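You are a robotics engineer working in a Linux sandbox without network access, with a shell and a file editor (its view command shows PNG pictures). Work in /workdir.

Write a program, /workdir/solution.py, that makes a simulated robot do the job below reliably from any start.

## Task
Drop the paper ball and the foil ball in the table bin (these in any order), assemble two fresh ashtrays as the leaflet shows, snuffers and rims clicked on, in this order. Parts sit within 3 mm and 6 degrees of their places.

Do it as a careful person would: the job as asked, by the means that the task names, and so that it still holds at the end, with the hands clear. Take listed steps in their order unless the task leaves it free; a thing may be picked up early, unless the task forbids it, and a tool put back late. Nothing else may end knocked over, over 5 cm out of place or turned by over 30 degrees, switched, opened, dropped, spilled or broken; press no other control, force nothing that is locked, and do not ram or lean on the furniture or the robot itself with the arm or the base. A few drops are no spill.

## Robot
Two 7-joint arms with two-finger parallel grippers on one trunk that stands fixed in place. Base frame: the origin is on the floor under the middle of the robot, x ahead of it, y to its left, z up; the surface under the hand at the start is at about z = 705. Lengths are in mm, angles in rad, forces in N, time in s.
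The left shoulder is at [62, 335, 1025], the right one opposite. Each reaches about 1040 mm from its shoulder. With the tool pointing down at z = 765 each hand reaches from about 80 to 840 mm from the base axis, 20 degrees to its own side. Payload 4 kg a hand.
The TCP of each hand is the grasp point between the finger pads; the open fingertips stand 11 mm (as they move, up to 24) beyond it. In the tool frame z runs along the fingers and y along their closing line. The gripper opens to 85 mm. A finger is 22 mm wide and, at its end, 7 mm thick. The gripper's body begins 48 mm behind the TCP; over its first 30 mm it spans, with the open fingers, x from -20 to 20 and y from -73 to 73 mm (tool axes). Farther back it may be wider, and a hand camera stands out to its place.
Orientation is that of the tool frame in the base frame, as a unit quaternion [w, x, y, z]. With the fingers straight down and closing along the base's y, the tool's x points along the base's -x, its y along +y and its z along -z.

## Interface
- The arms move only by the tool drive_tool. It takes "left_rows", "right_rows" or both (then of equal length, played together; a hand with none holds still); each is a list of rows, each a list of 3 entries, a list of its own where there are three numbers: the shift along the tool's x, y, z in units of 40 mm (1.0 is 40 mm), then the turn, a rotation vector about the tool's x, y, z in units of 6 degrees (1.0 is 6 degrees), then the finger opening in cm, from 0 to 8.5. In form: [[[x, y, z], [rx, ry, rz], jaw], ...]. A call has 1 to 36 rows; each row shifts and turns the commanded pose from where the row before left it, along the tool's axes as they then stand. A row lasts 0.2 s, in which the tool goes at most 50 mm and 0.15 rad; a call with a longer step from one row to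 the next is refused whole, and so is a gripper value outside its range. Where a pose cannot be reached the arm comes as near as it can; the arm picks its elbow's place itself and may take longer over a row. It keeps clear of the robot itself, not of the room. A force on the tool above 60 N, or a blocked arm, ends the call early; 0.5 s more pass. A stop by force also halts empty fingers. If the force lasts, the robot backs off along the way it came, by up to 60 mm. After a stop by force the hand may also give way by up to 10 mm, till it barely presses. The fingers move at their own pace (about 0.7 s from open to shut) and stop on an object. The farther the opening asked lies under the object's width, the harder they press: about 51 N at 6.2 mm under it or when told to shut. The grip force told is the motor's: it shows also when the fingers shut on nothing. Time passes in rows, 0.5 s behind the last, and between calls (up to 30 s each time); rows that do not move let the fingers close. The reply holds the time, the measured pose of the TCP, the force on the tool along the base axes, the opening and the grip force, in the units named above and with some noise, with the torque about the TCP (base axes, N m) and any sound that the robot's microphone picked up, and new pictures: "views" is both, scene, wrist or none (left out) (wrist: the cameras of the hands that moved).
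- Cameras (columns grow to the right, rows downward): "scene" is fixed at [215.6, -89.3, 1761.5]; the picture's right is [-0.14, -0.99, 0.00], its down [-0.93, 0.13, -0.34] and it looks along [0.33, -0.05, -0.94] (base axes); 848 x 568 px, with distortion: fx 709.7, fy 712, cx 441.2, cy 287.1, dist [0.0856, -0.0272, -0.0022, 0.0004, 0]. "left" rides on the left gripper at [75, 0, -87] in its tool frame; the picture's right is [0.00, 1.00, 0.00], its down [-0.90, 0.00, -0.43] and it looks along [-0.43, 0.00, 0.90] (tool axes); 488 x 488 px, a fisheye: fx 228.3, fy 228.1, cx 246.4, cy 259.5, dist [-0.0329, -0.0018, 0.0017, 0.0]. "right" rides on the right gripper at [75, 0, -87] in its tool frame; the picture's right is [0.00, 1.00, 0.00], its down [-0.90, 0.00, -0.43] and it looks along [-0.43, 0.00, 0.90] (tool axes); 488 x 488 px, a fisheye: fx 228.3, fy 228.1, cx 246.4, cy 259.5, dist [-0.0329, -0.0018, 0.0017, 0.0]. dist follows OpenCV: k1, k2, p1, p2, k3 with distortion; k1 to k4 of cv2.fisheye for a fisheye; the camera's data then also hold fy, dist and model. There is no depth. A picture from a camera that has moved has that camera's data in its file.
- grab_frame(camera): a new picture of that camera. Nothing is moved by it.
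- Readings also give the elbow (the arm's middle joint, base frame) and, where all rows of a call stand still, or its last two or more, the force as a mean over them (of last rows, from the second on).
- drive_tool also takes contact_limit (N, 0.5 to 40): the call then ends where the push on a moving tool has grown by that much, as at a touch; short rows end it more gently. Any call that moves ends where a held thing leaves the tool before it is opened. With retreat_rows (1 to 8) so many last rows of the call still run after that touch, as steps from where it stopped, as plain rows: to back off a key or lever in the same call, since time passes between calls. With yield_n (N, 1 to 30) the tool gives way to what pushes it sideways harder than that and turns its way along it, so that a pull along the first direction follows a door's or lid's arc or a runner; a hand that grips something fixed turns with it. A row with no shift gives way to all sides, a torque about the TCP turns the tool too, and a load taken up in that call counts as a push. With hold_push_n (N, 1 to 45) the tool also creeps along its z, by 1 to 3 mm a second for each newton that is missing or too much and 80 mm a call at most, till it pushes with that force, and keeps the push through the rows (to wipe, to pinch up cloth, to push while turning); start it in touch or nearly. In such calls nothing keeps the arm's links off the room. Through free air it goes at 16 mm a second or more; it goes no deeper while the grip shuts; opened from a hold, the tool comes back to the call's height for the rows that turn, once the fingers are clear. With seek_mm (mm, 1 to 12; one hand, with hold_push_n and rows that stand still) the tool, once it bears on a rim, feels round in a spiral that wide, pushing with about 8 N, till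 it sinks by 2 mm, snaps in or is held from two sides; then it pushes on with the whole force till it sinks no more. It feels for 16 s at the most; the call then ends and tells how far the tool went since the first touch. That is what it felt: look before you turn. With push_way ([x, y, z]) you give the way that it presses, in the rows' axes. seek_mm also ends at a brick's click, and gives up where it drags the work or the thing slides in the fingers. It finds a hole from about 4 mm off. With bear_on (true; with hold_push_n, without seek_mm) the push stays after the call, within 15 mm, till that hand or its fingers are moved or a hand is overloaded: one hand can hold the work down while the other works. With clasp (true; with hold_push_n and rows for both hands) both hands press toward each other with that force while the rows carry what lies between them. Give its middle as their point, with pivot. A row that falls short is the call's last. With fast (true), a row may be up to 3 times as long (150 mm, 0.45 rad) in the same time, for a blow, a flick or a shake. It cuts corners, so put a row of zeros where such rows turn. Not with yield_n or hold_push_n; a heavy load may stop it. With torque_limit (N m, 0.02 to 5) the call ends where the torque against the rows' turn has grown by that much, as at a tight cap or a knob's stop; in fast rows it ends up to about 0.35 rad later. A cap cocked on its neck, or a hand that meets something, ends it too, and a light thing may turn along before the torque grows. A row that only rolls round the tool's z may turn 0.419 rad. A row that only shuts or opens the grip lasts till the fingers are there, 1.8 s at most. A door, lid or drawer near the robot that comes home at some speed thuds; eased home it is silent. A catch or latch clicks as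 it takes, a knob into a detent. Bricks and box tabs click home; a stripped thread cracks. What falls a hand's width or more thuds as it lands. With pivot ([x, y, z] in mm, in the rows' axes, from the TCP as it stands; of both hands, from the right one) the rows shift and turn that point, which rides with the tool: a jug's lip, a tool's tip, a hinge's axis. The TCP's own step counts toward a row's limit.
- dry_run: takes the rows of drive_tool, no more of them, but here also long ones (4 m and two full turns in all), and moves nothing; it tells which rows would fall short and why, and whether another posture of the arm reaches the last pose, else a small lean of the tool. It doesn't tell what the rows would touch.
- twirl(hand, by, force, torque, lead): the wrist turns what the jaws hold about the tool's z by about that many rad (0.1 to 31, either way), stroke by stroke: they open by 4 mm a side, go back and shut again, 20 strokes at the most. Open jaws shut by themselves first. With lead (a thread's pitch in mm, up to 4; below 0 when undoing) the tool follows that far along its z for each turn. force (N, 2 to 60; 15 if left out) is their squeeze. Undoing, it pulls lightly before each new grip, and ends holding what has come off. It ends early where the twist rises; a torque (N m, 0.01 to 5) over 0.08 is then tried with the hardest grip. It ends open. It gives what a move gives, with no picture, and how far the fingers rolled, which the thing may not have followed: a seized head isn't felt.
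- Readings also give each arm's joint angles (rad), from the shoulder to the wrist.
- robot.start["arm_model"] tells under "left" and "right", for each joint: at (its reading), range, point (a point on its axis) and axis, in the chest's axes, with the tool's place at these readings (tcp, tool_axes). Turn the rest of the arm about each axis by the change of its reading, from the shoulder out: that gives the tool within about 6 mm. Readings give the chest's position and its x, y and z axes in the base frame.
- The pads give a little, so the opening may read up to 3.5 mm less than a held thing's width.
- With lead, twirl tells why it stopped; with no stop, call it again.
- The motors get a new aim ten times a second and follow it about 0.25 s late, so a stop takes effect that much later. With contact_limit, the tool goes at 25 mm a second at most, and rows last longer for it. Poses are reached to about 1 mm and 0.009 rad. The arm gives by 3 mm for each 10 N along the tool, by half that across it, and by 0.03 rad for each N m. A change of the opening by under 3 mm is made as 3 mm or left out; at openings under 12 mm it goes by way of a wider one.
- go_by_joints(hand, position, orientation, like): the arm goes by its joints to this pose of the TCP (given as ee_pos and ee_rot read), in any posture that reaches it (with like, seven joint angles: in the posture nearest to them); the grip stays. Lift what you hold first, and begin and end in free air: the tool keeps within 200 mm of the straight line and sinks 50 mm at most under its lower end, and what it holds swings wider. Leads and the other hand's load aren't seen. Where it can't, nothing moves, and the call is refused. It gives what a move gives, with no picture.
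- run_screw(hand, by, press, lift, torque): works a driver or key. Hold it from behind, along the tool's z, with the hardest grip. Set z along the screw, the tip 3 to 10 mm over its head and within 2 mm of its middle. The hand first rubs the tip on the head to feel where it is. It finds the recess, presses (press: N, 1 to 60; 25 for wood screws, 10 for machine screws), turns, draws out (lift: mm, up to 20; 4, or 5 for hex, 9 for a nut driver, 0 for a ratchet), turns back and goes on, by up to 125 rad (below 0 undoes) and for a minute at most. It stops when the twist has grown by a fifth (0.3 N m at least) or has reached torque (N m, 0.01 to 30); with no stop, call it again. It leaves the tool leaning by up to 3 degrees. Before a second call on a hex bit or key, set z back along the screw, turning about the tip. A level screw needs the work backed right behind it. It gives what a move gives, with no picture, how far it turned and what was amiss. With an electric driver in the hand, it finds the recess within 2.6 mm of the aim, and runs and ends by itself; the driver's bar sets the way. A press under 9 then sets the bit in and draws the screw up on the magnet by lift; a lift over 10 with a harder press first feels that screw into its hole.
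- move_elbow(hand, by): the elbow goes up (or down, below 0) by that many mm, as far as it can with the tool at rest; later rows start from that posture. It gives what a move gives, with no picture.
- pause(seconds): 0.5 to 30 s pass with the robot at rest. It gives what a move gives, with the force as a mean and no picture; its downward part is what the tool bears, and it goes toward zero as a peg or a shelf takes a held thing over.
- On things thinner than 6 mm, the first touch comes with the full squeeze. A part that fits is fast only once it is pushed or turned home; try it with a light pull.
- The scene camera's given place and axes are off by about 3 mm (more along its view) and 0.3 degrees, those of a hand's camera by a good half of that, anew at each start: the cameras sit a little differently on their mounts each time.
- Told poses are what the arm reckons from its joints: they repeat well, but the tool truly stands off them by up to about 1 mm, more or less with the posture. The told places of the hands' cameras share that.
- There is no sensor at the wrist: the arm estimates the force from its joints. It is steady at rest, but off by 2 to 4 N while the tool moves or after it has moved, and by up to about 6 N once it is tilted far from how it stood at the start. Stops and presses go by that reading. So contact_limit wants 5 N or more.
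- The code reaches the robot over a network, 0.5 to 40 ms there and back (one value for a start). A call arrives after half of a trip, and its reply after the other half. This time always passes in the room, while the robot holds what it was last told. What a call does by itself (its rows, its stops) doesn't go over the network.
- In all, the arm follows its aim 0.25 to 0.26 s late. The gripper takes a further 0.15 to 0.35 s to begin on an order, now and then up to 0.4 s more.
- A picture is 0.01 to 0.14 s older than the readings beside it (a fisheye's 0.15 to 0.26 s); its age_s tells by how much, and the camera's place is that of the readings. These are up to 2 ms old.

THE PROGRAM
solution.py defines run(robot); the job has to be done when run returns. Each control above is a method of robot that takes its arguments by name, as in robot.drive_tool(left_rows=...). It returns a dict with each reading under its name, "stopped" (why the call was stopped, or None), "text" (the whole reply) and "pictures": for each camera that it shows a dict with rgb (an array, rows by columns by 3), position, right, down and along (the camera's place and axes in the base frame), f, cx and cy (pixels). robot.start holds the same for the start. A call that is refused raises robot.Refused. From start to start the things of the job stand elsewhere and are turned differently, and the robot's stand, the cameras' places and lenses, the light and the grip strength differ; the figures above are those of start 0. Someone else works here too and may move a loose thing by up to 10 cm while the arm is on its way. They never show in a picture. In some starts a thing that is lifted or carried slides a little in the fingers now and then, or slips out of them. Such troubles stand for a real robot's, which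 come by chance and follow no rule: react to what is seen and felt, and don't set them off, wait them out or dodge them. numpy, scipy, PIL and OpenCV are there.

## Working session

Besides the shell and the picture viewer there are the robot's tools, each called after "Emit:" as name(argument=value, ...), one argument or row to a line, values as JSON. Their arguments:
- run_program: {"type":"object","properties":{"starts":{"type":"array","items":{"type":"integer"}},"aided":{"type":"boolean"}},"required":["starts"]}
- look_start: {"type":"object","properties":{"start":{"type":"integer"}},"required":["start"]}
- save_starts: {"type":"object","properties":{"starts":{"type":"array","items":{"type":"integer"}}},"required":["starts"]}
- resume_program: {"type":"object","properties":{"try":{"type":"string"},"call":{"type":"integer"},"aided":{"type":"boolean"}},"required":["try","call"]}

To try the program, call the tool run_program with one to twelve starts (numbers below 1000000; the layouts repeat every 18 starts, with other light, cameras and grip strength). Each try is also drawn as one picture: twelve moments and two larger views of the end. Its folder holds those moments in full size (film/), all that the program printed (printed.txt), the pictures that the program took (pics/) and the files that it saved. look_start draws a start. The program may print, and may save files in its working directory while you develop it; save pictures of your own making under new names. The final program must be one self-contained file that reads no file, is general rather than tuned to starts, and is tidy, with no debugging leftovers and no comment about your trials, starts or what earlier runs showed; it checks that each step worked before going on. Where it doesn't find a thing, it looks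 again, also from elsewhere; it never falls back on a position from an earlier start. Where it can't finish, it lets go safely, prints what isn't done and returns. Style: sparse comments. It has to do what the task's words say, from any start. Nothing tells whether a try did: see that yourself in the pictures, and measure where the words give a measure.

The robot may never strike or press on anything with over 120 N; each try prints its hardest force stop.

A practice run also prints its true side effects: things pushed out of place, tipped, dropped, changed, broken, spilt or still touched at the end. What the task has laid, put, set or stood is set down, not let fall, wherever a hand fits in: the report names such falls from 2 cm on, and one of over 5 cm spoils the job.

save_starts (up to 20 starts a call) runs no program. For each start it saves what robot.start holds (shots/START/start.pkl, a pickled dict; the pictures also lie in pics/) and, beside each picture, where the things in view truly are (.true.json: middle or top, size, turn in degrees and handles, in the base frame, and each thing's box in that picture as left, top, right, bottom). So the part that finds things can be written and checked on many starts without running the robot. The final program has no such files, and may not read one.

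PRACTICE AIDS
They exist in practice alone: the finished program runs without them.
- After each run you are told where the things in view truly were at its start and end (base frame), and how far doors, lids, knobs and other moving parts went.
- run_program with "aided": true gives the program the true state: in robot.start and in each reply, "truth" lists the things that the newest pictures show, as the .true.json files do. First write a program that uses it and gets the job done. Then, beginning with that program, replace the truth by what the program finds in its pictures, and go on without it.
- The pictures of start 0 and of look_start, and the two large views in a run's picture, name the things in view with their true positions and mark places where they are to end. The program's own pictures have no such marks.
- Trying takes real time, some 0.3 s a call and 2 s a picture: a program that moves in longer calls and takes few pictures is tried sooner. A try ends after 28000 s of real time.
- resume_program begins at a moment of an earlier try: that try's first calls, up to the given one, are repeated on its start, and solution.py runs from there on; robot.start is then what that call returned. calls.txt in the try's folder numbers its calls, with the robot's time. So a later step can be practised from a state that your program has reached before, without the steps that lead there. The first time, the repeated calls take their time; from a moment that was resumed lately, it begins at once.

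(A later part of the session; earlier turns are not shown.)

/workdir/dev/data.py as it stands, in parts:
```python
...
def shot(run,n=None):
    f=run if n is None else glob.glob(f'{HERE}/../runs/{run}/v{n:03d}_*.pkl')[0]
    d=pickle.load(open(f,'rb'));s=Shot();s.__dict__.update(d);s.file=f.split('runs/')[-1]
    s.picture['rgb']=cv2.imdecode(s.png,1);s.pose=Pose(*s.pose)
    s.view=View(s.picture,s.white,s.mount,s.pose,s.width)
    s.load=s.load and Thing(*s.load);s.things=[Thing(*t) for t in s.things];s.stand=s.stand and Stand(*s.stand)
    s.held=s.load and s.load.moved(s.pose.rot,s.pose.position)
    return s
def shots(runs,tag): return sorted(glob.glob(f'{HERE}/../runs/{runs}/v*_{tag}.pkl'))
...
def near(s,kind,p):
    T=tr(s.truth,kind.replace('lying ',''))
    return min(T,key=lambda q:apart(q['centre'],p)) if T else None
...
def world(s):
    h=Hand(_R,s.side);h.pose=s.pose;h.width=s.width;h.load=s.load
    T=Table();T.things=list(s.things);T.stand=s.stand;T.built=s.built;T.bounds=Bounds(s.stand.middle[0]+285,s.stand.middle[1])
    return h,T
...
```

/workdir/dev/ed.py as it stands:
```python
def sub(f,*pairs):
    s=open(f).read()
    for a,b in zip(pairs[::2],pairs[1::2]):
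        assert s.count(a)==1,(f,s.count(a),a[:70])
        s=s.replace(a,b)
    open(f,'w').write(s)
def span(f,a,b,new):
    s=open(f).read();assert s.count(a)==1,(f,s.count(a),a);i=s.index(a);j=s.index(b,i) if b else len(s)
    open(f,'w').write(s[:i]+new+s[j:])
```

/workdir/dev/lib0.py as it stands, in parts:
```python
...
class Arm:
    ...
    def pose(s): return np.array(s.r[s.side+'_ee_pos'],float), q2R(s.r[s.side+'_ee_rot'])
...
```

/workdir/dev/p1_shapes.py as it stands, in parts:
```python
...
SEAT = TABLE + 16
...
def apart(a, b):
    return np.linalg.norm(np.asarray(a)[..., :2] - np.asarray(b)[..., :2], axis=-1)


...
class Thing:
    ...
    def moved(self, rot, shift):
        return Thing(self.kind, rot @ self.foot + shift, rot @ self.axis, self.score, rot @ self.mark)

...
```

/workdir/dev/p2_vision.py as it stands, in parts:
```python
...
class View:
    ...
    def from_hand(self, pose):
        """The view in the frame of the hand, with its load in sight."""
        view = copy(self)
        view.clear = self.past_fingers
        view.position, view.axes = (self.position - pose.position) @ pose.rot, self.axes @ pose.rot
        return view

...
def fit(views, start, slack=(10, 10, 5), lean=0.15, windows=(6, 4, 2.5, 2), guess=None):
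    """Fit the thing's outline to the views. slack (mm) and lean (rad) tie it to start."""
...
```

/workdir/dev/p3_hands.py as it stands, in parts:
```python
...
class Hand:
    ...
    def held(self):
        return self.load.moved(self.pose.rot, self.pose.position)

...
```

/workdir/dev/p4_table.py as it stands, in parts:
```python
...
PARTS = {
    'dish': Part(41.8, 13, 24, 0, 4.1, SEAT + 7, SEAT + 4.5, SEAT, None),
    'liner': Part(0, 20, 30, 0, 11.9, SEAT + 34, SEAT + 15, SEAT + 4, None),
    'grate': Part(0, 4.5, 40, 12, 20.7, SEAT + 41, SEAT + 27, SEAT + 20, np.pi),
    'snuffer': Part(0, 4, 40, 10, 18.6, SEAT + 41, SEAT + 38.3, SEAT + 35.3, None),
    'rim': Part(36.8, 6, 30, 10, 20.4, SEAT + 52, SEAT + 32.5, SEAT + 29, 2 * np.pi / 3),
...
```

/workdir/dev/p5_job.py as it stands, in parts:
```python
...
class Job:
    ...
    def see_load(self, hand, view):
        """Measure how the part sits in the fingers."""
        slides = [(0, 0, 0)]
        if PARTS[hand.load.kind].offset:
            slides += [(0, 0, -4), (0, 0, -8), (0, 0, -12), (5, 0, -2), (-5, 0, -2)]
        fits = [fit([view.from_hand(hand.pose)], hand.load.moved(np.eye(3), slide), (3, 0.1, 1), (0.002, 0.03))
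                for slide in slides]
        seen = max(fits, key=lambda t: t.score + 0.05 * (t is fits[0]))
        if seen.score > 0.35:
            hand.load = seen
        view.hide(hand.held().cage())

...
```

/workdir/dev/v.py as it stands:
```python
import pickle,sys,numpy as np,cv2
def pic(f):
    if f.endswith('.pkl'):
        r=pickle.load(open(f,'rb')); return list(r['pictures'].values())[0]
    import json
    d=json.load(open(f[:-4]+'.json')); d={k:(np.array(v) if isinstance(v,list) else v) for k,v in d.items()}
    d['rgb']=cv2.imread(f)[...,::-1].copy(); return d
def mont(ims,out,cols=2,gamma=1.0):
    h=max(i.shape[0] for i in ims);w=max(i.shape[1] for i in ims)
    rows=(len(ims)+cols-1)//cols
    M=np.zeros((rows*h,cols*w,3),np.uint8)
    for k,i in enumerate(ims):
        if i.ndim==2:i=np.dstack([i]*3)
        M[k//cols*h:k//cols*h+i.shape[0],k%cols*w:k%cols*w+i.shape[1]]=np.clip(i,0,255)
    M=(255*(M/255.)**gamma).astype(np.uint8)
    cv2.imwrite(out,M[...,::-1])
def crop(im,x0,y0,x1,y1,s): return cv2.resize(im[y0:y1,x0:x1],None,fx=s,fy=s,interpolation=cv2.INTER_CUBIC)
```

View /workdir/runs/021_start136/film.png

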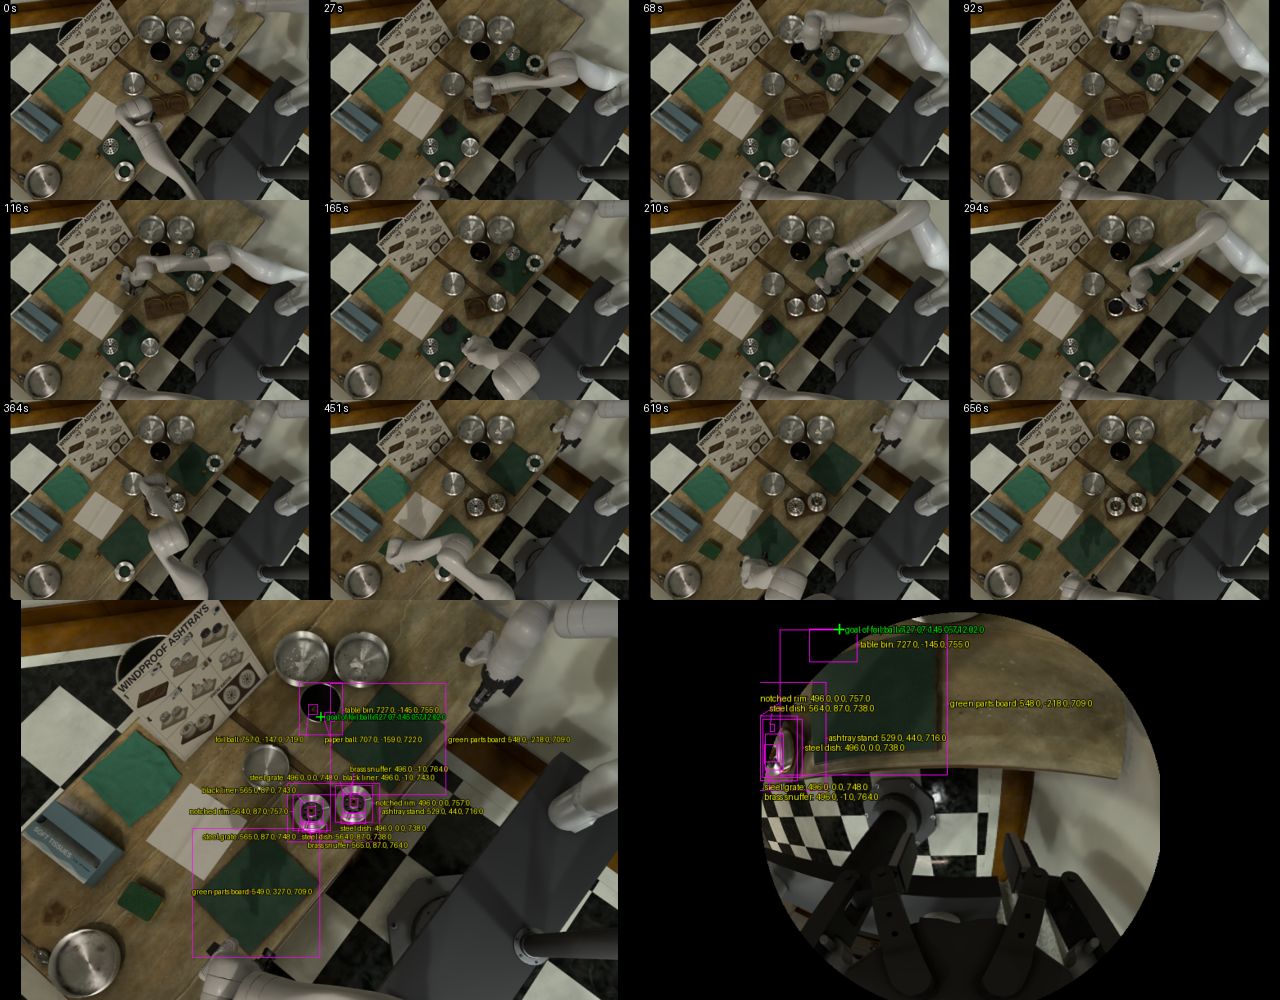

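```bash
cd /workdir/runs && f(){ grep -v " look \| grip \|^$\| choose" $1/log.txt | awk -v a=$2 -v b=$3 '$1>=a && $1<=b' | cut -c1-190; echo; }; f 021_start122 275 445; f 021_start126 283 325
```

```text
 283.4 c196 load [ -1.4  -0.1 -28.1] [1.2 0. ] grate [ 538.3 -249.7  776.4] tilt 1.2 sc 0.40 yaw 90.2 ERR [ 1.3 -1.7 -0.6] true tilt 0 yaw 94.0
 283.4 c196 seat [ 526.7 -166.5  720.8] loadx 12 [-0.   0.3 -0.2] angle -89.8
 288.9 c201  feel True [ 526.5 -165.2  787. ] left [ 0.   0.5 25.9] F [0.9 1.2 0.2] foot 758.9
 288.9 c201 MISHAP the grate does not go into its place
 293.8 c206 load [ -2.   -0.2 -28.7] [1.3 0. ] grate [ 541.2 -250.   774.5] tilt 0.4 sc 0.61 yaw 90.5 ERR [ 1.2 -2.  -1.5] true tilt 1 yaw 97.0
 293.8 c206 seat [ 526.5 -166.6  720.8] loadx 15 [-0.   0.4 -0.2] angle -89.9
 301.6 c211  feel True [ 526.4 -165.6  768.6] left [ 0.3 -0.4  6.9] F [ 0.  -0.8  1.3] foot 739.8
 308.9 c216 seated grate [ 526.5 -166.7  748. ] tilt 0.0 sc 1.00 ERR [ 1.5 -1.7 -0. ] true tilt 0 yaw 97.0
 315.6 c220  feel False [ 525.9 -167.2  769.5] left [-0.6 -0.5  0.2] F [-0.1  2.   1.3] None
 321.0 c224 aligned False grate [ 526.5 -166.7  748. ] tilt 0.0 sc 1.00 yaw -83.0 ERR [ 1.5 -1.7 -0. ] true tilt 0 yaw 97.0
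 325.1 c227 seated grate [ 526.6 -166.8  748. ] tilt 0.0 sc 1.00 ERR [ 1.6 -1.8 -0. ] true tilt 0 yaw 90.0
 325.1 c227 aligned True grate [ 526.6 -166.8  748. ] tilt 0.0 sc 1.00 yaw 89.5 ERR [ 1.6 -1.8 -0. ] true tilt 0 yaw 90.0
 327.7 c228 DONE right grate cpu 18 
 330.8 c231 located grate [640.9 287.8 720. ] tilt 4.0 sc 0.99 ERR [0.9 0.8 0. ] true tilt 0 yaw -178.0
 333.1 c234 measured grate [640.  287.3 720. ] tilt 0.0 sc 1.00 yaw 2.0 ERR [ 0.   0.3 -0. ] true tilt 0 yaw -178.0
 338.2 c238  feel False [639.9 287.7 740.6] left [-0.1  0.4 -0.7] F [ 3.1 -0.3  1.9] None
 344.7 c243 load [ -0.8   0.  -27.6] [-0.4 -0. ] grate [513.8  30.2 775.9] tilt 0.6 sc 0.94 yaw -89.9 ERR [-0.2  1.2 -0.1] true tilt 0 yaw 96.0
 344.7 c243 seat [524.6 -52.2 720.8] loadx -11 [ 0.  -0.4 -0.2] angle -89.8
 352.0 c248  feel True [524.5 -52.8 769.1] left [-0.2  0.4  8.5] F [ 0.8 -0.2  2.3] foot 741.5
 357.7 c253 seated grate [524.5 -52.4 748. ] tilt 0.0 sc 0.99 ERR [ 0.5  0.6 -0. ] true tilt 0 yaw 96.0
 362.2 c255  feel False [524.4 -52.5 769. ] left [-0.1 -0.1 -0.3] F [1.2 0.  1.8] None
 367.4 c259 aligned False grate [524.5 -52.4 748. ] tilt 0.0 sc 0.99 yaw -83.5 ERR [ 0.5  0.6 -0. ] true tilt 0 yaw 96.0
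 371.1 c262 seated grate [524.5 -52.2 748. ] tilt 0.0 sc 0.99 ERR [-0.5  0.8 -0. ] true tilt 0 yaw 92.0
 371.1 c262 aligned True grate [524.5 -52.2 748. ] tilt 0.0 sc 0.99 yaw -87.5 ERR [-0.5  0.8 -0. ] true tilt 0 yaw 92.0
 373.8 c263 DONE left grate cpu 20 
 376.9 c266 located snuffer [ 550.2 -372.9  718. ] tilt 0.0 sc 1.00 ERR [ 1.2 -1.9 -4. ] true tilt 0 yaw -179.0
 379.1 c269 measured snuffer [ 550.1 -372.6  722. ] tilt 0.0 sc 1.00 ERR [ 1.1 -1.6  0. ] true tilt 0 yaw -179.0
 383.0 c271  feel False [ 550.1 -372.8  740.6] left [ 0.  -0.2 -0.2] F [0.2 1.2 1.2] None
 389.5 c276 load [ -1.6  -0.  -27.7] [-0.5 -0. ] snuffer [ 525.8 -249.4  778.7] tilt 0.8 sc 0.58 ERR [ 0.8 -1.4 -0.3] true tilt 0 yaw -90.0
 389.5 c276 seat [ 527.7 -166.6  755. ] loadx -2 [ 1.1  0.2 34. ] angle -89.8
 395.1 c281  feel True [ 526.9 -164.8  787.5] left [-0.8 -0.  11.5] F [-0.5  0.1  1.8] foot 759.8
 395.1 c281 MISHAP the snuffer does not go into its place
 400.2 c286 load [ -1.5  -0.  -27.8] [-0.5 -0. ] snuffer [ 526.2 -254.8  779.9] tilt 0.4 sc 0.67 ERR [ 0.2 -1.8 -0.1] true tilt 1 yaw -90.0
 400.2 c286 seat [ 527.8 -166.7  755. ] loadx -2 [ 1.1  0.2 34. ] angle -89.9
 406.2 c291  feel True [ 526.6 -165.3  783.8] left [-1.2 -0.3  7.7] F [-0.8  1.3  0.4] foot 756.0
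 412.7 c296 seated snuffer [ 527.5 -166.8  765.3] tilt 0.0 sc 0.85 ERR [ 1.5 -1.8  0.3] true tilt 0 yaw -89.0
 412.7 c296 aligned True grate [ 527.5 -166.8  748. ] tilt 0.0 sc 0.00 yaw -90.0 ERR [ 1.5 -1.8 -0. ] true tilt 0 yaw 90.0
 418.4 c300  feel True [ 527.2 -166.9  798.6] left [-0.3 -0.1  8.6] F [-1.5  0.9  0.6] None
 419.7 c301  push 12 [527.5, -166.6, 798.2] [-5.  -1.4 12.1]
 421.0 c302  push 20 [527.7, -166.3, 798.0] [-7.8 -2.6 19.8]
 422.3 c303  push 28 [527.3, -166.0, 797.0] [-9.1 -3.9 27.8]
 422.3 c303 HEARD snap {'hold_push_n': 28}
 426.1 c305 DONE right snuffer cpu 22 
 428.8 c308 located snuffer [465.5 175.6 718. ] tilt 0.0 sc 1.00 ERR [ 0.5  0.6 -4. ] true tilt 0 yaw -46.0
 431.2 c311 measured snuffer [465.3 175.5 722. ] tilt 0.0 sc 1.00 ERR [0.3 0.5 0. ] true tilt 0 yaw -46.0
 434.9 c313  feel False [465.2 175.5 740.6] left [-0.1 -0.  -0.2] F [0.7 1.2 1.2] None
 438.9 c316 STOP stopped in row 6 (left hand): the held thing left the tool; the commanded pose is now the measured one
 438.9 c316 MISHAP the snuffer slipped out

 283.4 c201  feel True [ 503.4 -143.7  769.9] left [-0.3 -0.1  8.2] F [ 0.9 -1.9  1.3] foot 741.2
 289.6 c206 seated grate [ 503.5 -144.1  748. ] tilt 0.0 sc 1.00 ERR [ 0.5  0.9 -0. ] true tilt 0 yaw -77.0
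 296.1 c210  feel False [ 502.7 -143.9  768.7] left [-0.8  0.2 -0.6] F [ 0.8 -1.4  0.9] None
 301.4 c214 aligned False grate [ 503.5 -144.1  748. ] tilt 0.0 sc 1.00 yaw -76.8 ERR [ 0.5  0.9 -0. ] true tilt 0 yaw -77.0
 305.5 c217 seated grate [ 503.5 -143.9  748. ] tilt 0.0 sc 1.00 ERR [ 0.5  1.1 -0. ] true tilt 0 yaw -81.0
 305.5 c217 aligned True grate [ 503.5 -143.9  748. ] tilt 0.0 sc 1.00 yaw -80.8 ERR [ 0.5  1.1 -0. ] true tilt 0 yaw -81.0
 308.2 c218 DONE right grate cpu 17 
 310.9 c221 located grate [557.3 268.7 719.7] tilt 1.1 sc 1.00 ERR [-0.7 -0.3 -0.3] true tilt 0 yaw -92.0
 314.4 c224 measured grate [557.6 268.8 720. ] tilt 0.0 sc 1.00 yaw 87.8 ERR [-0.4 -0.2 -0. ] true tilt 0 yaw -92.0
 318.9 c227  feel False [557.  268.6 741.2] left [-0.6 -0.2 -0.1] F [ 2.4 -0.2 -1. ] None
```

```bash
cd /workdir/runs && f(){ grep -v " look \| grip \|^$\| choose" $1/log.txt | awk -v a=$2 -v b=$3 '$1>=a && $1<=b' | cut -c1-190; echo; }; f 021_start136 205 235; f 021_start136 298 400;  f 021_start136 545 620; f 021_start137 335 365;  f 021_start137 485 520
```

```text
 210.7 c144 load [ -1.2   0.1 -43.5] [ 0.3 -0. ] liner [480.6 -84.2 791.7] tilt 0.2 sc 0.95 ERR [-0.4 -0.2 -0.3] true tilt 0 yaw -21.0
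 210.7 c144 seat [495.3  -0.8 721.1] loadx -15 [0.1 0.2 0.1] angle -127.7
 216.3 c149  feel True [495.6   0.6 795.2] left [ 0.1  0.5 34.7] F [ 1.2 -0.6 -0.4] foot 751.7
 216.3 c149 MISHAP the liner does not go into its place
 221.0 c154 load [ -1.1  -0.  -43.5] [ 0.3 -0. ] liner [480.1 -85.6 790.5] tilt 0.1 sc 0.94 ERR [ 0.1 -0.6 -0.5] true tilt 0 yaw -20.0
 221.0 c154 seat [495.8  -0.7 721.3] loadx -16 [0.3 0.4 0.3] angle -127.6
 229.5 c159  feel True [496.1   0.5 768.4] left [0.2 0.3 7.9] F [ 0.2 -1.7  0.6] foot 724.9

 299.8 c210  feel True [495.1   0.4 768.9] left [-0.6  0.5  8. ] F [ 0.7 -1.4  0.3] foot 741.0
 306.1 c215 seated grate [495.3  -0.7 748. ] tilt 0.0 sc 1.00 ERR [ 0.3 -0.7 -0. ] true tilt 0 yaw 49.0
 312.5 c219  feel False [494.6  -0.7 768.4] left [-0.7  0.  -0.9] F [ 0.4  0.8 -2. ] None
 317.8 c223 aligned False grate [495.3  -0.7 748. ] tilt 0.0 sc 1.00 yaw 49.0 ERR [ 0.3 -0.7 -0. ] true tilt 0 yaw 49.0
 321.6 c226 seated grate [495.5  -0.9 748. ] tilt 0.0 sc 1.00 ERR [ 0.5 -0.9 -0. ] true tilt 0 yaw 52.0
 321.6 c226 aligned True grate [495.5  -0.9 748. ] tilt 0.0 sc 1.00 yaw 52.2 ERR [ 0.5 -0.9 -0. ] true tilt 0 yaw 52.0
 324.2 c227 DONE right grate cpu 18 
 327.3 c230 located grate [614.2 388.2 719.9] tilt 1.5 sc 1.00 ERR [ 0.2  0.2 -0.1] true tilt 0 yaw -94.0
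 330.6 c233 measured grate [613.8 388.2 720. ] tilt 0.0 sc 1.00 yaw 85.5 ERR [-0.2  0.2 -0. ] true tilt 0 yaw -94.0
 334.6 c235  feel False [614.4 387.9 740.5] left [ 0.6 -0.3 -0.8] F [-0.9 -0.5  1.1] None
 338.3 c238 STOP stopped in row 4 (left hand): the held thing left the tool; the commanded pose is now the measured one
 338.3 c238 MISHAP the grate slipped out
 347.6 c246 located grate [609.4 377.2 720. ] tilt 1.4 sc 1.00 ERR [ 0.4  0.2 -0. ] true tilt 0 yaw -92.0
 350.7 c249 measured grate [609.1 376.9 720. ] tilt 0.0 sc 1.00 yaw 88.0 ERR [ 0.1 -0.1 -0. ] true tilt 0 yaw -92.0
 355.9 c253  feel False [609.5 377.2 741. ] left [ 0.4  0.3 -0.3] F [0.1 0.9 0.2] None
 361.6 c258 load [ -0.4   0.  -27.7] [-0.4 -0. ] grate [556.2 173.3 776.2] tilt 0.2 sc 0.87 yaw 52.2 ERR [0.2 0.3 0.2] true tilt 0 yaw -128.0
 361.6 c258 seat [563.4  88.9 721.2] loadx -7 [-0.  -0.   0.2] angle -127.6
 369.5 c263  feel True [563.3  87.9 770.5] left [-0.2 -0.4  9.8] F [-1.  -0.9  0.7] foot 742.8
 375.7 c268 seated grate [563.5  88.8 748. ] tilt 0.0 sc 1.00 ERR [ 0.5  0.8 -0. ] true tilt 0 yaw -122.0
 381.1 c271  feel False [563.8  88.9 769.4] left [0.3 0.1 0.1] F [-0.5 -1.2  0.1] None
 386.4 c275 aligned False grate [563.5  88.8 748. ] tilt 0.0 sc 1.00 yaw 57.7 ERR [ 0.5  0.8 -0. ] true tilt 0 yaw -122.0
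 390.3 c278 seated grate [563.7  88.6 748. ] tilt 0.0 sc 1.00 ERR [-0.3  0.6 -0. ] true tilt 0 yaw -127.0
 390.3 c278 aligned True grate [563.7  88.6 748. ] tilt 0.0 sc 1.00 yaw 53.2 ERR [-0.3  0.6 -0. ] true tilt 0 yaw -127.0
 393.2 c279 DONE left grate cpu 21 
 396.0 c282 located snuffer [ 489.9 -230.8  718. ] tilt 0.0 sc 0.97 ERR [-0.1 -0.8 -4. ] true tilt 0 yaw -38.0
 398.5 c285 measured snuffer [ 489.9 -230.7  722. ] tilt 0.0 sc 1.00 ERR [-0.1 -0.7  0. ] true tilt 0 yaw -38.0

 549.0 c388  feel False [ 447.9 -288.7  741.8] left [ 0.3  0.7 -1. ] F [ 0.5 -1.6  0.2] None
 554.8 c393 load [ -0.7 -36.9 -29.2] [-0.8  0. ] rim [488.4 -93.9 788.7] tilt 1.0 sc 0.73 yaw -7.8 ERR [-0.6 -0.9 -0.3] true tilt 1 yaw 114.0
 554.8 c393 seat [495.8  -0.5 721. ] loadx -7 [0.4 0.5 0. ] angle -128.1
 562.9 c398  feel True [463.2  18.4 779.2] left [-0.7  0.3  7.9] F [-0.2 -1.2 -0.9] foot 749.8
 568.4 c403 seated rim [495.7  -0.5 757.5] tilt 0.0 sc 0.80 ERR [-0.3 -0.5 -0.5] true tilt 0 yaw 114.0
 575.4 c406  feel True [513.9  31.1 790.6] left [-0.2 -0.3 10.8] F [ 0.2 -0.9  2.2] None
 575.4 c406 MISHAP the fingers do not get round the rim
 582.0 c411 seated rim [495.8  -0.5 757.5] tilt 0.0 sc 0.82 ERR [-0.2 -0.5 -0.5] true tilt 0 yaw 114.0
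 587.9 c415  feel False [495.5  37.  779.7] left [-0.3  0.7 -0.1] F [ 1.3 -0.1  0.4] None
 593.1 c419 aligned False rim [495.8  -0.5 757.5] tilt 0.0 sc 0.82 yaw -4.1 ERR [-0.2 -0.5 -0.5] true tilt 0 yaw 114.0
 596.7 c422 seated rim [495.6  -1.3 757.5] tilt 0.0 sc 0.79 ERR [-0.4 -0.3 -0.5] true tilt 0 yaw 110.0
 596.7 c422 aligned True rim [495.6  -1.3 757.5] tilt 0.0 sc 0.79 yaw -8.3 ERR [-0.4 -0.3 -0.5] true tilt 0 yaw 110.0
 601.1 c425  feel True [494.9  -1.2 783.8] left [-0.7  0.1  8.8] F [ 2.  -0.7  0.6] None
 602.4 c426  push 12 [495.0, -0.8, 783.3] [-1.2 -3.  12.2]
 603.8 c427  push 20 [495.4, -0.6, 783.4] [-3.4 -5.1 21.5]
 605.1 c428  push 28 [495.4, -0.4, 783.2] [-4.5 -5.9 28.6]
 606.4 c429  push 36 [495.2, -0.5, 782.3] [-7.7 -6.7 35.4]
 606.4 c429 HEARD snap {'hold_push_n': 36}
 607.5 c430 STOP stopped in row 2 (right hand): the held thing left the tool; the commanded pose is now the measured one
 610.5 c431 DONE right rim cpu 30 
 614.0 c434 located rim [475.3 433.6 718.9] tilt 8.2 sc 0.95 ERR [ 0.3  0.6 -0.1] true tilt 8 yaw 109.0
 617.1 c437 measured rim [475.  433.4 719. ] tilt 7.8 sc 0.84 yaw -10.4 ERR [ 0.   0.4 -0. ] true tilt 8 yaw 109.0

 335.2 c235  feel False [ 502.7 -218.7  740.6] left [ 0.2 -0.4 -0.2] F [-0.3  0.  -0.3] None
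 341.9 c240 load [ -1.3  -0.  -27.5] [-0. -0.] snuffer [518.  -98.8 778.8] tilt 0.4 sc 0.67 ERR [ 0.  -0.8 -0.2] true tilt 1 yaw -90.0
 341.9 c240 seat [521.2 -12.6 755. ] loadx -3 [ 1.1  0.  34. ] angle -85.1
 347.4 c245  feel True [520.9 -11.1 787.7] left [-0.3  0.2 11.9] F [-1.6 -1.7  0.3] foot 760.2
 347.4 c245 MISHAP the snuffer does not go into its place
 352.4 c250 load [ -1.3  -0.  -27.5] [-0.1 -0. ] snuffer [520.3 -99.6 778.6] tilt 0.2 sc 0.67 ERR [ 0.3 -0.6 -0.4] true tilt 0 yaw -90.0
 352.4 c250 seat [521.4 -12.6 755. ] loadx -1 [ 1.2  0.  34. ] angle -85.1
 357.2 c254  feel True [520.3 -10.9 787.1] left [-1.   0.4 11.3] F [ 0.  -1.6  0.1] foot 759.6
 360.9 c258  feel True [522.1 -11.5 789.3] left [-0.4 -0.2 13.5] F [-1.1 -1.7 -0.7] foot 761.8
 364.7 c262  feel True [520.5 -10.7 786.8] left [-0.2 -0.5 11. ] F [-0.7 -1.4 -1.5] foot 759.3

 486.3 c338  feel False [551.6 390.5 741. ] left [-0.2 -0.3  0.2] F [-0.2 -0.4  0.5] None
 493.2 c343 load [ -0.5   0.  -27.6] [1.1 0. ] snuffer [510.5 184.9 781.5] tilt 1.2 sc 0.92 ERR [0.5 0.9 0.5] true tilt 1 yaw -43.0
 493.2 c343 seat [511.1  98.8 755. ] loadx -1 [ 0.9 -1.4 34. ] angle -85.6
 498.9 c348  feel True [511.2  98.8 787.4] left [ 0.2  0.  11.5] F [0.1 0.1 0.2] foot 759.8
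 498.9 c348 MISHAP the snuffer does not go into its place
 503.9 c353 load [ -0.6   0.  -27.4] [1.8 0. ] snuffer [510.  183.6 777. ] tilt 0.9 sc 0.92 ERR [-0.   0.6 -0. ] true tilt 1 yaw -43.0
 503.9 c353 seat [510.9  98.5 755. ] loadx -1 [ 0.8 -1.5 34. ] angle -85.6
 508.4 c356  feel True [511.1  99.5 784. ] left [0.2 0.7 8.3] F [0.3 0.  2.4] foot 756.6
 514.8 c361 seated snuffer [511.3  98.5 765.3] tilt 0.0 sc 0.80 ERR [ 0.3 -0.5  0.3] true tilt 0 yaw -45.0
 514.8 c361 aligned True grate [511.3  98.5 748. ] tilt 0.0 sc 0.00 yaw -85.5 ERR [ 0.3  0.5 -0. ] true tilt 0 yaw 94.0
```

```bash
cd /workdir/dev && cat data.py && ls ../runs/021_start120/*place*
```

```text
import pickle,glob,numpy as np,cv2,os,sys,time
from v import mont,crop,pic
np.set_printoptions(precision=2,suppress=True,linewidth=200)
HERE=os.path.dirname(os.path.abspath(__file__))
for f in sorted(glob.glob(HERE+'/p[0-9]_*.py')): exec(compile(open(f).read(),f,'exec'))
S6=[19,20,21,22,25,28,29,32,33,34]
CAMR=np.array([[0,1,0],[-.9023,0,-.4311],[-.4311,0,.9023]])
def tool_of(p,w=85):
    ax=np.array([p['right'],p['down'],p['along']]);R=ax.T@CAMR
    return Pose(p['position']-R@[75,0,-87],R*FLIP),w
_w={}
MOUNT=pickle.load(open(HERE+'/mounts.pkl','rb')) if os.path.exists(HERE+'/mounts.pkl') else {}
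def load6(s,n,mount=True):
    d=f'{HERE}/../runs/006_start{s}/';r=pickle.load(open(d+n+'.pkl','rb'));(cam,p),=r['pictures'].items()
    if (s,cam) not in _w:_w[s,cam]=white_of(pic(d+f'pics/000_{cam}.png')['rgb'])
    return View(p,_w[s,cam],MOUNT.get((s,cam),np.zeros(6)) if mount else np.zeros(6),*tool_of(p)),r['truth']
NAMES={'dish':'steel dish','liner':'black liner','grate':'steel grate','snuffer':'brass snuffer','rim':'notched rim','bin':'table bin','tray':'shallow used ashtray','bowl':'ashtray','foil ball':'foil ball','paper ball':'paper ball','stand':'ashtray stand'}
def tr(truth,kind):
    if kind=='ring':
        return [dict(centre=np.array(t['centre'])+k*56*heading(np.radians(t['yaw']))+[0,0,8.5],tilt=0) for t in tr(truth,'stand') for k in(1,-1)]
    return sorted([t for t in truth if t['name']==NAMES[kind]],key=lambda t:t['centre'][1])
def draw(view,things,size=300,half=None,gamma=.7):
    t=things[0];uv=view.project(t.place(t.hull()));c=(uv.max(0)+uv.min(0))/2;h=half or (uv.max(0)-uv.min(0)).max()*.65+5
    k=size/2/h;M=np.array([[k,0,size/2-k*c[0]],[0,k,size/2-k*c[1]]])
    im=cv2.warpAffine((np.clip(view.image*.7,0,1)**gamma*255).astype(np.uint8),M,(size,size),flags=cv2.INTER_CUBIC)
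    for t,col in zip(things,[(255,0,255),(0,255,255),(255,255,0),(255,0,0)]*5):
        l,n=outline(view,t);uv=view.project(t.place(l));fr=view.pixels(uv[None])[1][0]
        for p in uv[fr]@M[:,:2].T+M[:,2]: cv2.circle(im,(int(round(p[0])),int(round(p[1]))),1,col,-1)
    return im
class Shot: pass
def shot(run,n=None):
    f=run if n is None else glob.glob(f'{HERE}/../runs/{run}/v{n:03d}_*.pkl')[0]
    d=pickle.load(open(f,'rb'));s=Shot();s.__dict__.update(d);s.file=f.split('runs/')[-1]
    s.picture['rgb']=cv2.imdecode(s.png,1);s.pose=Pose(*s.pose)
    s.view=View(s.picture,s.white,s.mount,s.pose,s.width)
    s.load=s.load and Thing(*s.load);s.things=[Thing(*t) for t in s.things];s.stand=s.stand and Stand(*s.stand)
    s.held=s.load and s.load.moved(s.pose.rot,s.pose.position)
    return s
def shots(runs,tag): return sorted(glob.glob(f'{HERE}/../runs/{runs}/v*_{tag}.pkl'))
def at(s,p,half=40,size=240,gain=.8):
    c=s.view.project(np.array(p,float));k=size/2/half;M=np.array([[k,0,size/2-k*c[0]],[0,k,size/2-k*c[1]]])
    return cv2.warpAffine((np.clip(s.view.image*gain,0,1)**.7*255).astype(np.uint8),M,(size,size),flags=cv2.INTER_CUBIC)
def full(s,size=400): return cv2.resize((np.clip(s.view.image*.8,0,1)**.7*255).astype(np.uint8),(size,size),interpolation=cv2.INTER_AREA)
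def near(s,kind,p):
    T=tr(s.truth,kind.replace('lying ',''))
    return min(T,key=lambda q:apart(q['centre'],p)) if T else None
class _R: start=pickle.load(open('/workdir/shots/0/start.pkl','rb'))
def world(s):
    h=Hand(_R,s.side);h.pose=s.pose;h.width=s.width;h.load=s.load
    T=Table();T.things=list(s.things);T.stand=s.stand;T.built=s.built;T.bounds=Bounds(s.stand.middle[0]+285,s.stand.middle[1])
    return h,T
def blame(T,h,pose,bulk,room,skip=None):
    out=['strain %.1f'%h.strain(pose)];P=pose.position+bulk[0]@pose.rot.T
    for o in T.obstacles(skip):
        d=room+bulk[1]-o.distance(P)
        if d.max()>0: out.append('%s %.1f at %s'%(getattr(o,'kind',type(o).__name__),d.max(),bulk[0][d.argmax()].round()))
    return '; '.join(out)
../runs/021_start120/v029_place_part.pkl
../runs/021_start120/v033_place_part.pkl
../runs/021_start120/v034_place_part.pkl
../runs/021_start120/v038_place_part.pkl
../runs/021_start120/v042_place_part.pkl
../runs/021_start120/v043_place_part.pkl
../runs/021_start120/v044_place_part.pkl
../runs/021_start120/v047_place_part.pkl
../runs/021_start120/v051_place_part.pkl
../runs/021_start120/v055_place_part.pkl
../runs/021_start120/v059_place_part.pkl
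../runs/021_start120/v063_place_part.pkl
../runs/021_start120/v067_place_part.pkl
../runs/021_start120/v074_place_part.pkl
```

```bash
cd /workdir/dev && cat > t_load.py <<'E'
from data import *
import collections
res=collections.defaultdict(list)
for f in shots('0[12][0-9]_*','place_part'):
    try:s=shot(f)
    except Exception as e: continue
    if not s.truth or not s.load or s.load.kind in('dish','rim'):continue
    q=near(s,s.load.kind,s.held.middle)
    if not q or apart(q['centre'],s.held.middle)>20:continue
    v=s.view.from_hand(s.pose)
    slides=[(0,0,0),(0,0,-4),(0,0,-8),(0,0,-12),(5,0,-2),(-5,0,-2)]
    fits=[fit([v],s.load.moved(np.eye(3),sl),(3,.1,1),(.002,.03)) for sl in slides]
    seen=max(fits,key=lambda t:t.score+.05*(t is fits[0]))
    e=lambda t:((t if t.score>.35 else s.load).moved(s.pose.rot,s.pose.position).middle-q['centre'])@s.pose.rot
    a,b=e(fits[0]),e(seen)
    res[s.load.kind].append((a,b))
    if seen is not fits[0] or np.abs(a).max()>2.5:print(s.file,s.load.kind,a,b,np.array([t.score for t in fits]))
for k,v in res.items():print(k,len(v),np.sqrt((np.array(v)**2).mean(0)))
E
time python3 t_load.py
```

```text
011_start39/v051_place_part.pkl snuffer [0.09 0.71 0.25] [-2.45  0.71 -3.47] [0.38 0.5  0.   0.   0.   0.38]
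011_start42/v051_place_part.pkl snuffer [ 0.34  0.27 -0.17] [-2.21  0.26 -4.03] [0.62 0.88 0.   0.   0.   0.54]
011_start44/v041_place_part.pkl grate [-1.25  0.01  0.17] [-2.06  0.07 -2.19] [0.38 0.58 0.32 0.35 0.2  0.57]
011_start47/v038_place_part.pkl liner [-0.72  0.35 -0.93] [-1.01  0.36 -1.42] [0.57 0.62 0.3  0.22 0.41 0.68]
011_start48/v052_place_part.pkl snuffer [-0.86 -0.61  0.21] [-5.73 -0.62 -7.45] [0.58 0.62 0.67 0.   0.   0.62]
011_start48/v056_place_part.pkl snuffer [-0.91  0.09 -0.2 ] [-5.52  0.09 -8.46] [0.38 0.42 0.79 0.25 0.   0.42]
011_start49/v031_place_part.pkl liner [-0.28  0.05  0.01] [-1.86  0.11 -3.3 ] [0.4  0.59 0.28 0.35 0.37 0.57]
011_start49/v047_place_part.pkl snuffer [-0.59 -0.55 -0.3 ] [-3.3  -0.55 -3.88] [0.62 0.71 0.58 0.   0.21 0.67]
011_start50/v031_place_part.pkl liner [ 0.83  0.12 -0.7 ] [ 0.37  0.17 -1.94] [0.88 0.94 0.73 0.32 0.42 0.93]
011_start51/v037_place_part.pkl liner [-0.38  0.11 -0.01] [-0.79  0.13 -0.74] [0.56 0.51 0.2  0.17 0.45 0.62]
012_start54/v075_place_part.pkl grate [-0.07 -0.79  0.78] [-1.33 -0.75 -2.87] [0.45 0.6  0.49 0.4  0.16 0.6 ]
012_start55/v080_place_part.pkl snuffer [-1.67  0.18  0.22] [-3.36  0.18 -1.88] [0.58 0.58 0.   0.   0.   0.67]
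012_start58/v069_place_part.pkl snuffer [-0.17  1.33  0.54] [-1.94  1.33 -1.58] [0.79 0.58 0.79 0.25 0.   0.88]
012_start69/v045_place_part.pkl grate [-2.63 -0.43  0.26] [-2.63 -0.43  0.26] [0.69 0.59 0.31 0.35 0.19 0.63]
014_start57/v041_place_part.pkl liner [-0.73 -0.67 -1.82] [-1.37 -0.59 -3.22] [0.59 0.66 0.27 0.34 0.33 0.64]
014_start61/v043_place_part.pkl liner [-0.32 -0.21 -1.53] [-0.95 -0.18 -2.74] [0.54 0.57 0.48 0.49 0.46 0.61]
014_start63/v049_place_part.pkl grate [-0.09 -0.36  1.64] [-1.41 -0.32 -2.03] [0.53 0.61 0.46 0.43 0.25 0.58]
014_start64/v047_place_part.pkl liner [-0.2   0.17  0.51] [-1.4   0.2  -3.04] [0.41 0.6  0.24 0.32 0.38 0.49]
014_start66/v064_place_part.pkl snuffer [-0.41  0.94 -0.66] [-5.65  0.95 -7.63] [0.71 0.75 0.79 0.   0.79 0.79]
014_start66/v074_place_part.pkl snuffer [-0.76  0.15 -0.33] [-4.96  0.15 -8.69] [0.5  0.46 0.79 0.17 0.   0.46]
016_start72/v068_place_part.pkl snuffer [-1.47  0.02 -0.49] [-4.18  0.01 -3.89] [0.83 0.92 0.5  0.46 0.42 0.88]
016_start73/v069_place_part.pkl snuffer [ 0.08 -0.79  0.1 ] [  2.8   -0.78 -12.6 ] [0.42 0.38 0.17 0.5  0.42 0.46]
016_start87/v035_place_part.pkl liner [0.37 0.5  0.4 ] [-0.86  0.45 -3.28] [0.32 0.49 0.41 0.22 0.32 0.37]
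017_start72/v035_place_part.pkl liner [0.8  0.21 0.36] [ 0.27  0.17 -0.76] [0.55 0.65 0.6  0.17 0.29 0.27]
021_start120/v042_place_part.pkl liner [ 1.23  0.41 12.99] [ 0.54  0.48 -0.15] [0.17 0.21 0.49 0.66 0.24 0.04]
021_start120/v043_place_part.pkl liner [ 1.1   0.2  13.11] [ 0.62  0.2  -0.27] [0.16 0.15 0.5  0.68 0.22 0.07]
021_start120/v044_place_part.pkl liner [ 1.7   0.41 13.11] [ 0.46  0.46 -0.19] [0.22 0.21 0.55 0.73 0.27 0.06]
021_start122/v031_place_part.pkl liner [-0.1 -0.6 -0.5] [-2.45 -0.72 -3.47] [0.34 0.59 0.38 0.38 0.44 0.61]
021_start122/v039_place_part.pkl grate [-1.91 -0.97 -0.56] [-3.27 -0.93 -3.36] [0.4  0.63 0.44 0.42 0.16 0.63]
021_start122/v040_place_part.pkl grate [-2.19 -0.81 -1.5 ] [-2.63 -0.78 -2.5 ] [0.61 0.67 0.5  0.4  0.69 0.68]
021_start122/v050_place_part.pkl snuffer [-1.37 -0.76 -0.33] [-4.13 -0.77 -3.89] [0.58 0.67 0.17 0.21 0.17 0.62]
021_start123/v035_place_part.pkl liner [-0.23  0.39 -0.35] [-0.73  0.39 -1.22] [0.47 0.43 0.23 0.39 0.44 0.53]
021_start124/v051_place_part.pkl snuffer [0.04 0.13 0.18] [-2.59  0.14 -3.12] [0.83 0.92 0.46 0.46 0.42 0.88]
021_start137/v031_place_part.pkl liner [1.35 0.14 0.29] [-1.72  0.03 -2.52] [0.3  0.56 0.4  0.33 0.4  0.58]
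021_start137/v039_place_part.pkl grate [0.49 0.47 0.56] [-1.06  0.5  -3.49] [0.36 0.65 0.42 0.49 0.5  0.6 ]
liner 117 [[0.85 0.46 2.19]
 [0.91 0.46 1.  ]]
grate 107 [[0.91 0.48 0.52]
 [0.99 0.48 0.81]]
snuffer 97 [[0.83 0.49 0.4 ]
 [1.65 0.49 2.32]]
real	0m23.214s
user	0m20.959s
sys	0m1.705s
```

```bash
cd /workdir/dev && python3 - <<'E'
from ed import *
span('p5_job.py','''        slides = [(0, 0, 0)]
''','''        if seen.score > 0.35:''','''        slides, doubt = [(0, 0, 0)], 0.3
        if hand.load.kind != 'snuffer':
            slides += [(0, 0, -8), (0, 0, -12)]
        if PARTS[hand.load.kind].offset:
            slides, doubt = slides + [(0, 0, -4), (5, 0, -2), (-5, 0, -2)], 0.05
        fits = [fit([view.from_hand(hand.pose)], hand.load.moved(np.eye(3), slide), (3, 0.1, 1), (0.002, 0.03))
                for slide in slides]
        seen = max(fits, key=lambda t: t.score + doubt * (t is fits[0]))
''')
sub('p4_table.py',"SEAT + 34, SEAT + 15, SEAT + 4","SEAT + 34, SEAT + 20, SEAT + 4")
E
cat > t_load.py <<'E'
from data import *
import collections
res=collections.defaultdict(list)
for f in shots('0[12][0-9]_*','place_part'):
    try:s=shot(f)
    except Exception as e: continue
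    if not s.truth or not s.load:continue
    q=near(s,s.load.kind,s.held.middle)
    if not q or apart(q['centre'],s.held.middle)>20:continue
    h,T=world(s);a=(h.held().middle-q['centre'])@s.pose.rot
    Job.see_load(None,h,s.view);b=(h.held().middle-q['centre'])@s.pose.rot
    res[s.load.kind].append((a,b))
    if np.abs(b).max()>2.2 or np.abs(a).max()>4:print(s.file,s.load.kind,a,b,'%.2f'%h.load.score,q['tilt'])
for k,v in res.items():print(k,len(v),np.sqrt((np.array(v)**2).mean(0)).ravel())
E
time python3 t_load.py
```

```text
011_start38/v077_place_part.pkl rim [ 0.35  0.09 -0.57] [-0.67 -0.01 -2.25] 0.72 0
012_start69/v045_place_part.pkl grate [-2.12 -0.52  0.3 ] [-2.63 -0.43  0.26] 0.69 0
014_start57/v030_place_part.pkl dish [-0.48 -0.22  4.08] [ 0.24 -0.3   1.35] 0.90 1
014_start57/v031_place_part.pkl dish [ 0.03 -0.88  8.27] [-0.11 -0.96  1.47] 0.97 1
014_start63/v037_place_part.pkl dish [-0.49 -1.31  4.74] [-0.77 -1.26  0.22] 0.97 5
014_start63/v058_place_part.pkl snuffer [-0.88  0.08  0.  ] [-2.35  0.07  0.01] 0.38 1
014_start64/v036_place_part.pkl dish [-0.73  0.35  7.25] [0.21 0.31 2.26] 0.81 0
014_start64/v043_place_part.pkl dish [0.95 0.5  5.69] [0.61 0.46 1.4 ] 0.97 0
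016_start72/v026_place_part.pkl dish [ 0.54 -0.5   0.47] [-2.59 -0.5   0.  ] 0.99 0
016_start82/v030_place_part.pkl dish [0.36 0.28 4.7 ] [0.52 0.27 1.42] 1.00 1
016_start85/v026_place_part.pkl dish [-0.49  1.78  7.29] [-0.76  1.8   0.37] 1.00 0
016_start85/v030_place_part.pkl dish [-1.24 -0.52  6.9 ] [-0.71 -0.6  -0.31] 0.93 1
017_start72/v023_place_part.pkl dish [-1.24  0.48 -0.01] [-2.24  0.48 -0.62] 1.00 0
017_start91/v024_place_part.pkl dish [ 0.45 -0.15  9.59] [ 0.27 -0.14  0.02] 0.94 1
017_start91/v033_place_part.pkl dish [ 0.16 -0.17  4.18] [ 0.2 -0.2  0.8] 0.95 0
021_start120/v033_place_part.pkl dish [1.2  0.19 5.9 ] [0.05 0.14 1.28] 0.93 0
021_start120/v034_place_part.pkl dish [-0.23  0.65  8.2 ] [-0.23  0.6   0.22] 0.92 0
021_start120/v042_place_part.pkl liner [ 1.23  0.41 12.99] [ 0.54  0.48 -0.15] 0.66 1
021_start120/v043_place_part.pkl liner [ 1.1   0.2  13.11] [ 0.62  0.2  -0.27] 0.68 0
021_start120/v044_place_part.pkl liner [ 1.7   0.41 13.11] [ 0.46  0.46 -0.19] 0.73 2
021_start122/v023_place_part.pkl dish [-1.14  0.41  0.53] [-2.52  0.34 -0.98] 0.69 1
021_start136/v023_place_part.pkl dish [ 0.31 -0.    5.01] [-0.91 -0.04  0.45] 0.91 0
dish 120 [0.72 0.52 2.23 0.94 0.51 0.73]
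liner 117 [0.78 0.46 2.17 0.83 0.46 0.64]
grate 107 [0.82 0.47 0.43 0.91 0.48 0.52]
snuffer 97 [0.7  0.48 0.35 0.83 0.49 0.4 ]
rim 90 [0.85 0.59 0.58 0.76 0.54 0.66]
real	0m34.576s
user	0m31.864s
sys	0m1.958s
```

```bash
cd /workdir/runs && for r in 011 012 014 015 021; do echo $r $(ls -d ${r}_* | wc -l) $(cat ${r}_*/log.txt 2>/dev/null | grep -o "MISHAP the .* slipped out" | sort | uniq -c | tr '\n' ' ') inj $(cat ${r}_*/log.txt 2>/dev/null| grep -c INJECT); done; for s in 120 121 123 125 133; do grep -B7 -A6 "rim slipped out" 021_start$s/log.txt | grep "measured\|grip\|STOP\|MISHAP\|located\|HEARD" | cut -c1-150; echo; done
```

```text
011 12 1 MISHAP the lying snuffer slipped out 2 MISHAP the rim slipped out 1 MISHAP the snuffer slipped out inj 0
012 8 1 MISHAP the dish slipped out 7 MISHAP the foil ball slipped out 4 MISHAP the grate slipped out 4 MISHAP the liner slipped out 6 MISHAP the paper ball slipped out 4 MISHAP the rim slipped out 6 MISHAP the snuffer slipped out inj 30
014 10 9 MISHAP the dish slipped out 7 MISHAP the foil ball slipped out 5 MISHAP the grate slipped out 5 MISHAP the liner slipped out 1 MISHAP the lying snuffer slipped out 7 MISHAP the paper ball slipped out 5 MISHAP the rim slipped out 6 MISHAP the snuffer slipped out inj 41
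015 12 inj 0
021 12 5 MISHAP the dish slipped out 1 MISHAP the grate slipped out 1 MISHAP the lying snuffer slipped out 7 MISHAP the rim slipped out 4 MISHAP the snuffer slipped out inj 0
 688.3 c503 located rim [402.1 370.7 719.3] tilt 5.1 sc 1.07 ERR [ 0.1  0.7 -0.7] true tilt 0 yaw 27.0
 692.5 c506 measured rim [402.5 370.  720.5] tilt 0.0 sc 0.78 yaw 25.8 ERR [ 0.5 -0.   0.5] true tilt 0 yaw 27.0
 698.6 c510  grip 10.0 20.1 38.0
 703.5 c512 STOP stopped in row 17 (left hand): the held thing left the tool; the commanded pose is now the measured one
 703.5 c512 MISHAP the rim slipped out
 712.1 c520 located rim [479.7 165.6 719.7] tilt 3.2 sc 0.98 ERR [ 0.7  0.6 -0.3] true tilt 0 yaw -33.0
 714.7 c523 measured rim [479.8 165.3 720.5] tilt 0.0 sc 0.79 yaw -32.4 ERR [0.8 0.3 0.5] true tilt 0 yaw -33.0

 438.5 c297 located rim [ 476.2 -452.8  719.5] tilt 4.1 sc 0.96 ERR [-0.8 -0.8 -0.5] true tilt 0 yaw -118.0
 442.6 c300 measured rim [ 476.3 -452.9  720.5] tilt 0.0 sc 0.78 yaw 0.8 ERR [-0.7 -0.9  0.5] true tilt 0 yaw -118.0
 449.7 c305  grip 10.0 20.0 49.6
 452.2 c307 STOP stopped in row 7 (right hand): the held thing left the tool; the commanded pose is now the measured one
 452.2 c307 MISHAP the rim slipped out
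 460.6 c315 located rim [ 500.1 -424.2  719.4] tilt 3.9 sc 1.04 ERR [ 0.1 -0.2 -0.6] true tilt 0 yaw -85.0
 463.0 c318 measured rim [ 499.9 -424.7  720.5] tilt 0.0 sc 0.81 yaw 34.1 ERR [-0.1 -0.7  0.5] true tilt 0 yaw -85.0

 509.2 c355 measured rim [ 316.8 -385.4  717.1] tilt 7.2 sc 0.73 yaw -4.6 ERR [ 0.8  0.6 -0.9] true tilt 7 yaw -3.0
 509.2 c355  choose plan_grip cost 8.8 [ 352.  -394.5  740.1] [   6.7   -2.6    0.  -100. ]
 520.3 c360  grip 10.0 20.3 50.3
 522.3 c362 STOP stopped in row 5 (right hand): the held thing left the tool; the commanded pose is now the measured one
 522.3 c362 MISHAP the rim slipped out
 531.5 c370 located rim [ 368.2 -383.2  718.5] tilt 8.2 sc 0.86 ERR [ 1.2  0.8 -1.5] true tilt 9 yaw -5.0
 534.0 c373 measured rim [ 368.1 -383.3  719.2] tilt 9.7 sc 0.79 yaw -6.1 ERR [ 1.1  0.7 -0.8] true tilt 9 yaw -5.0
 581.0 c403  choose plan_grip cost 13.6 [364.3 331.4 743.7] [ -0.5  -2.8   0.  -90. ]
 583.4 c406 measured rim [328.9 331.1 720.5] tilt 0.0 sc 0.78 yaw 52.4 ERR [0.9 0.1 0.5] true tilt 0 yaw -68.0
 593.2 c410  grip 10.0 20.0 53.3
 596.2 c412 STOP stopped in row 10 (left hand): the held thing left the tool; the commanded pose is now the measured one
 596.2 c412 MISHAP the rim slipped out
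 602.8 c417 located rim [364.5 275.2 720. ] tilt 2.9 sc 1.02 ERR [-0.5  0.2  0. ] true tilt 0 yaw -110.0
 605.3 c420 measured rim [364.7 275.1 720.5] tilt 0.0 sc 0.82 yaw 10.8 ERR [-0.3  0.1  0.5] true tilt 0 yaw -110.0
 612.0 c425  grip 10.0 20.3 52.9

 469.7 c325 located rim [454.3 350.7 717.9] tilt 8.4 sc 0.98 ERR [ 0.3 -0.3 -0.1] true tilt 7 yaw 149.0
 473.2 c328 measured rim [454.1 350.4 717.9] tilt 7.1 sc 0.80 yaw 28.3 ERR [ 0.1 -0.6 -0.1] true tilt 7 yaw 149.0
 480.0 c332  grip 10.0 20.3 47.0
 480.7 c333 MISHAP the rim slipped out
 481.1 c334 STOP stopped in row 1 (left hand): the held thing left the tool; the commanded pose is now the measured one
 486.2 c338 located rim [453.9 346.6 718.2] tilt 8.6 sc 0.94 ERR [-0.1  0.6  0.2] true tilt 7 yaw 153.0
 488.8 c341 measured rim [454.  346.3 718. ] tilt 6.8 sc 0.80 yaw 31.4 ERR [0.  0.3 0. ] true tilt 7 yaw 153.0

 696.0 c480 located rim [468.6 316.3 719.8] tilt 8.7 sc 1.02 ERR [-0.4 -0.7  0.8] true tilt 8 yaw -51.0
 699.0 c483 measured rim [468.8 316.3 719.5] tilt 7.8 sc 0.84 yaw -49.7 ERR [-0.2 -0.7  0.5] true tilt 8 yaw -51.0
 706.0 c488  grip 10.0 20.4 39.5
 709.1 c490 STOP stopped in row 9 (left hand): the held thing left the tool; the commanded pose is now the measured one
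 709.1 c490 MISHAP the rim slipped out
 717.7 c498 located rim [535.1 154.7 720.2] tilt 4.3 sc 1.01 ERR [-1.9 -0.3  0.2] true tilt 0 yaw -76.0
 720.1 c501 measured rim [535.7 154.6 720.5] tilt 0.0 sc 0.75 yaw 43.1 ERR [-1.3 -0.4  0.5] true tilt 0 yaw -76.0
 725.5 c504  grip 10.0 19.9 37.9
 727.7 c506 STOP stopped in row 5 (left hand): the held thing left the tool; the commanded pose is now the measured one
 727.7 c506 MISHAP the rim slipped out
 736.4 c514 located rim [541.4  94.8 724.7] tilt 6.9 sc 1.05 ERR [-1.6 -0.2 -0.3] true tilt 6 yaw -91.0
 739.6 c517 measured rim [542.   94.9 725.2] tilt 6.0 sc 0.85 yaw 27.9 ERR [-1.  -0.1  0.2] true tilt 6 yaw -91.0
```

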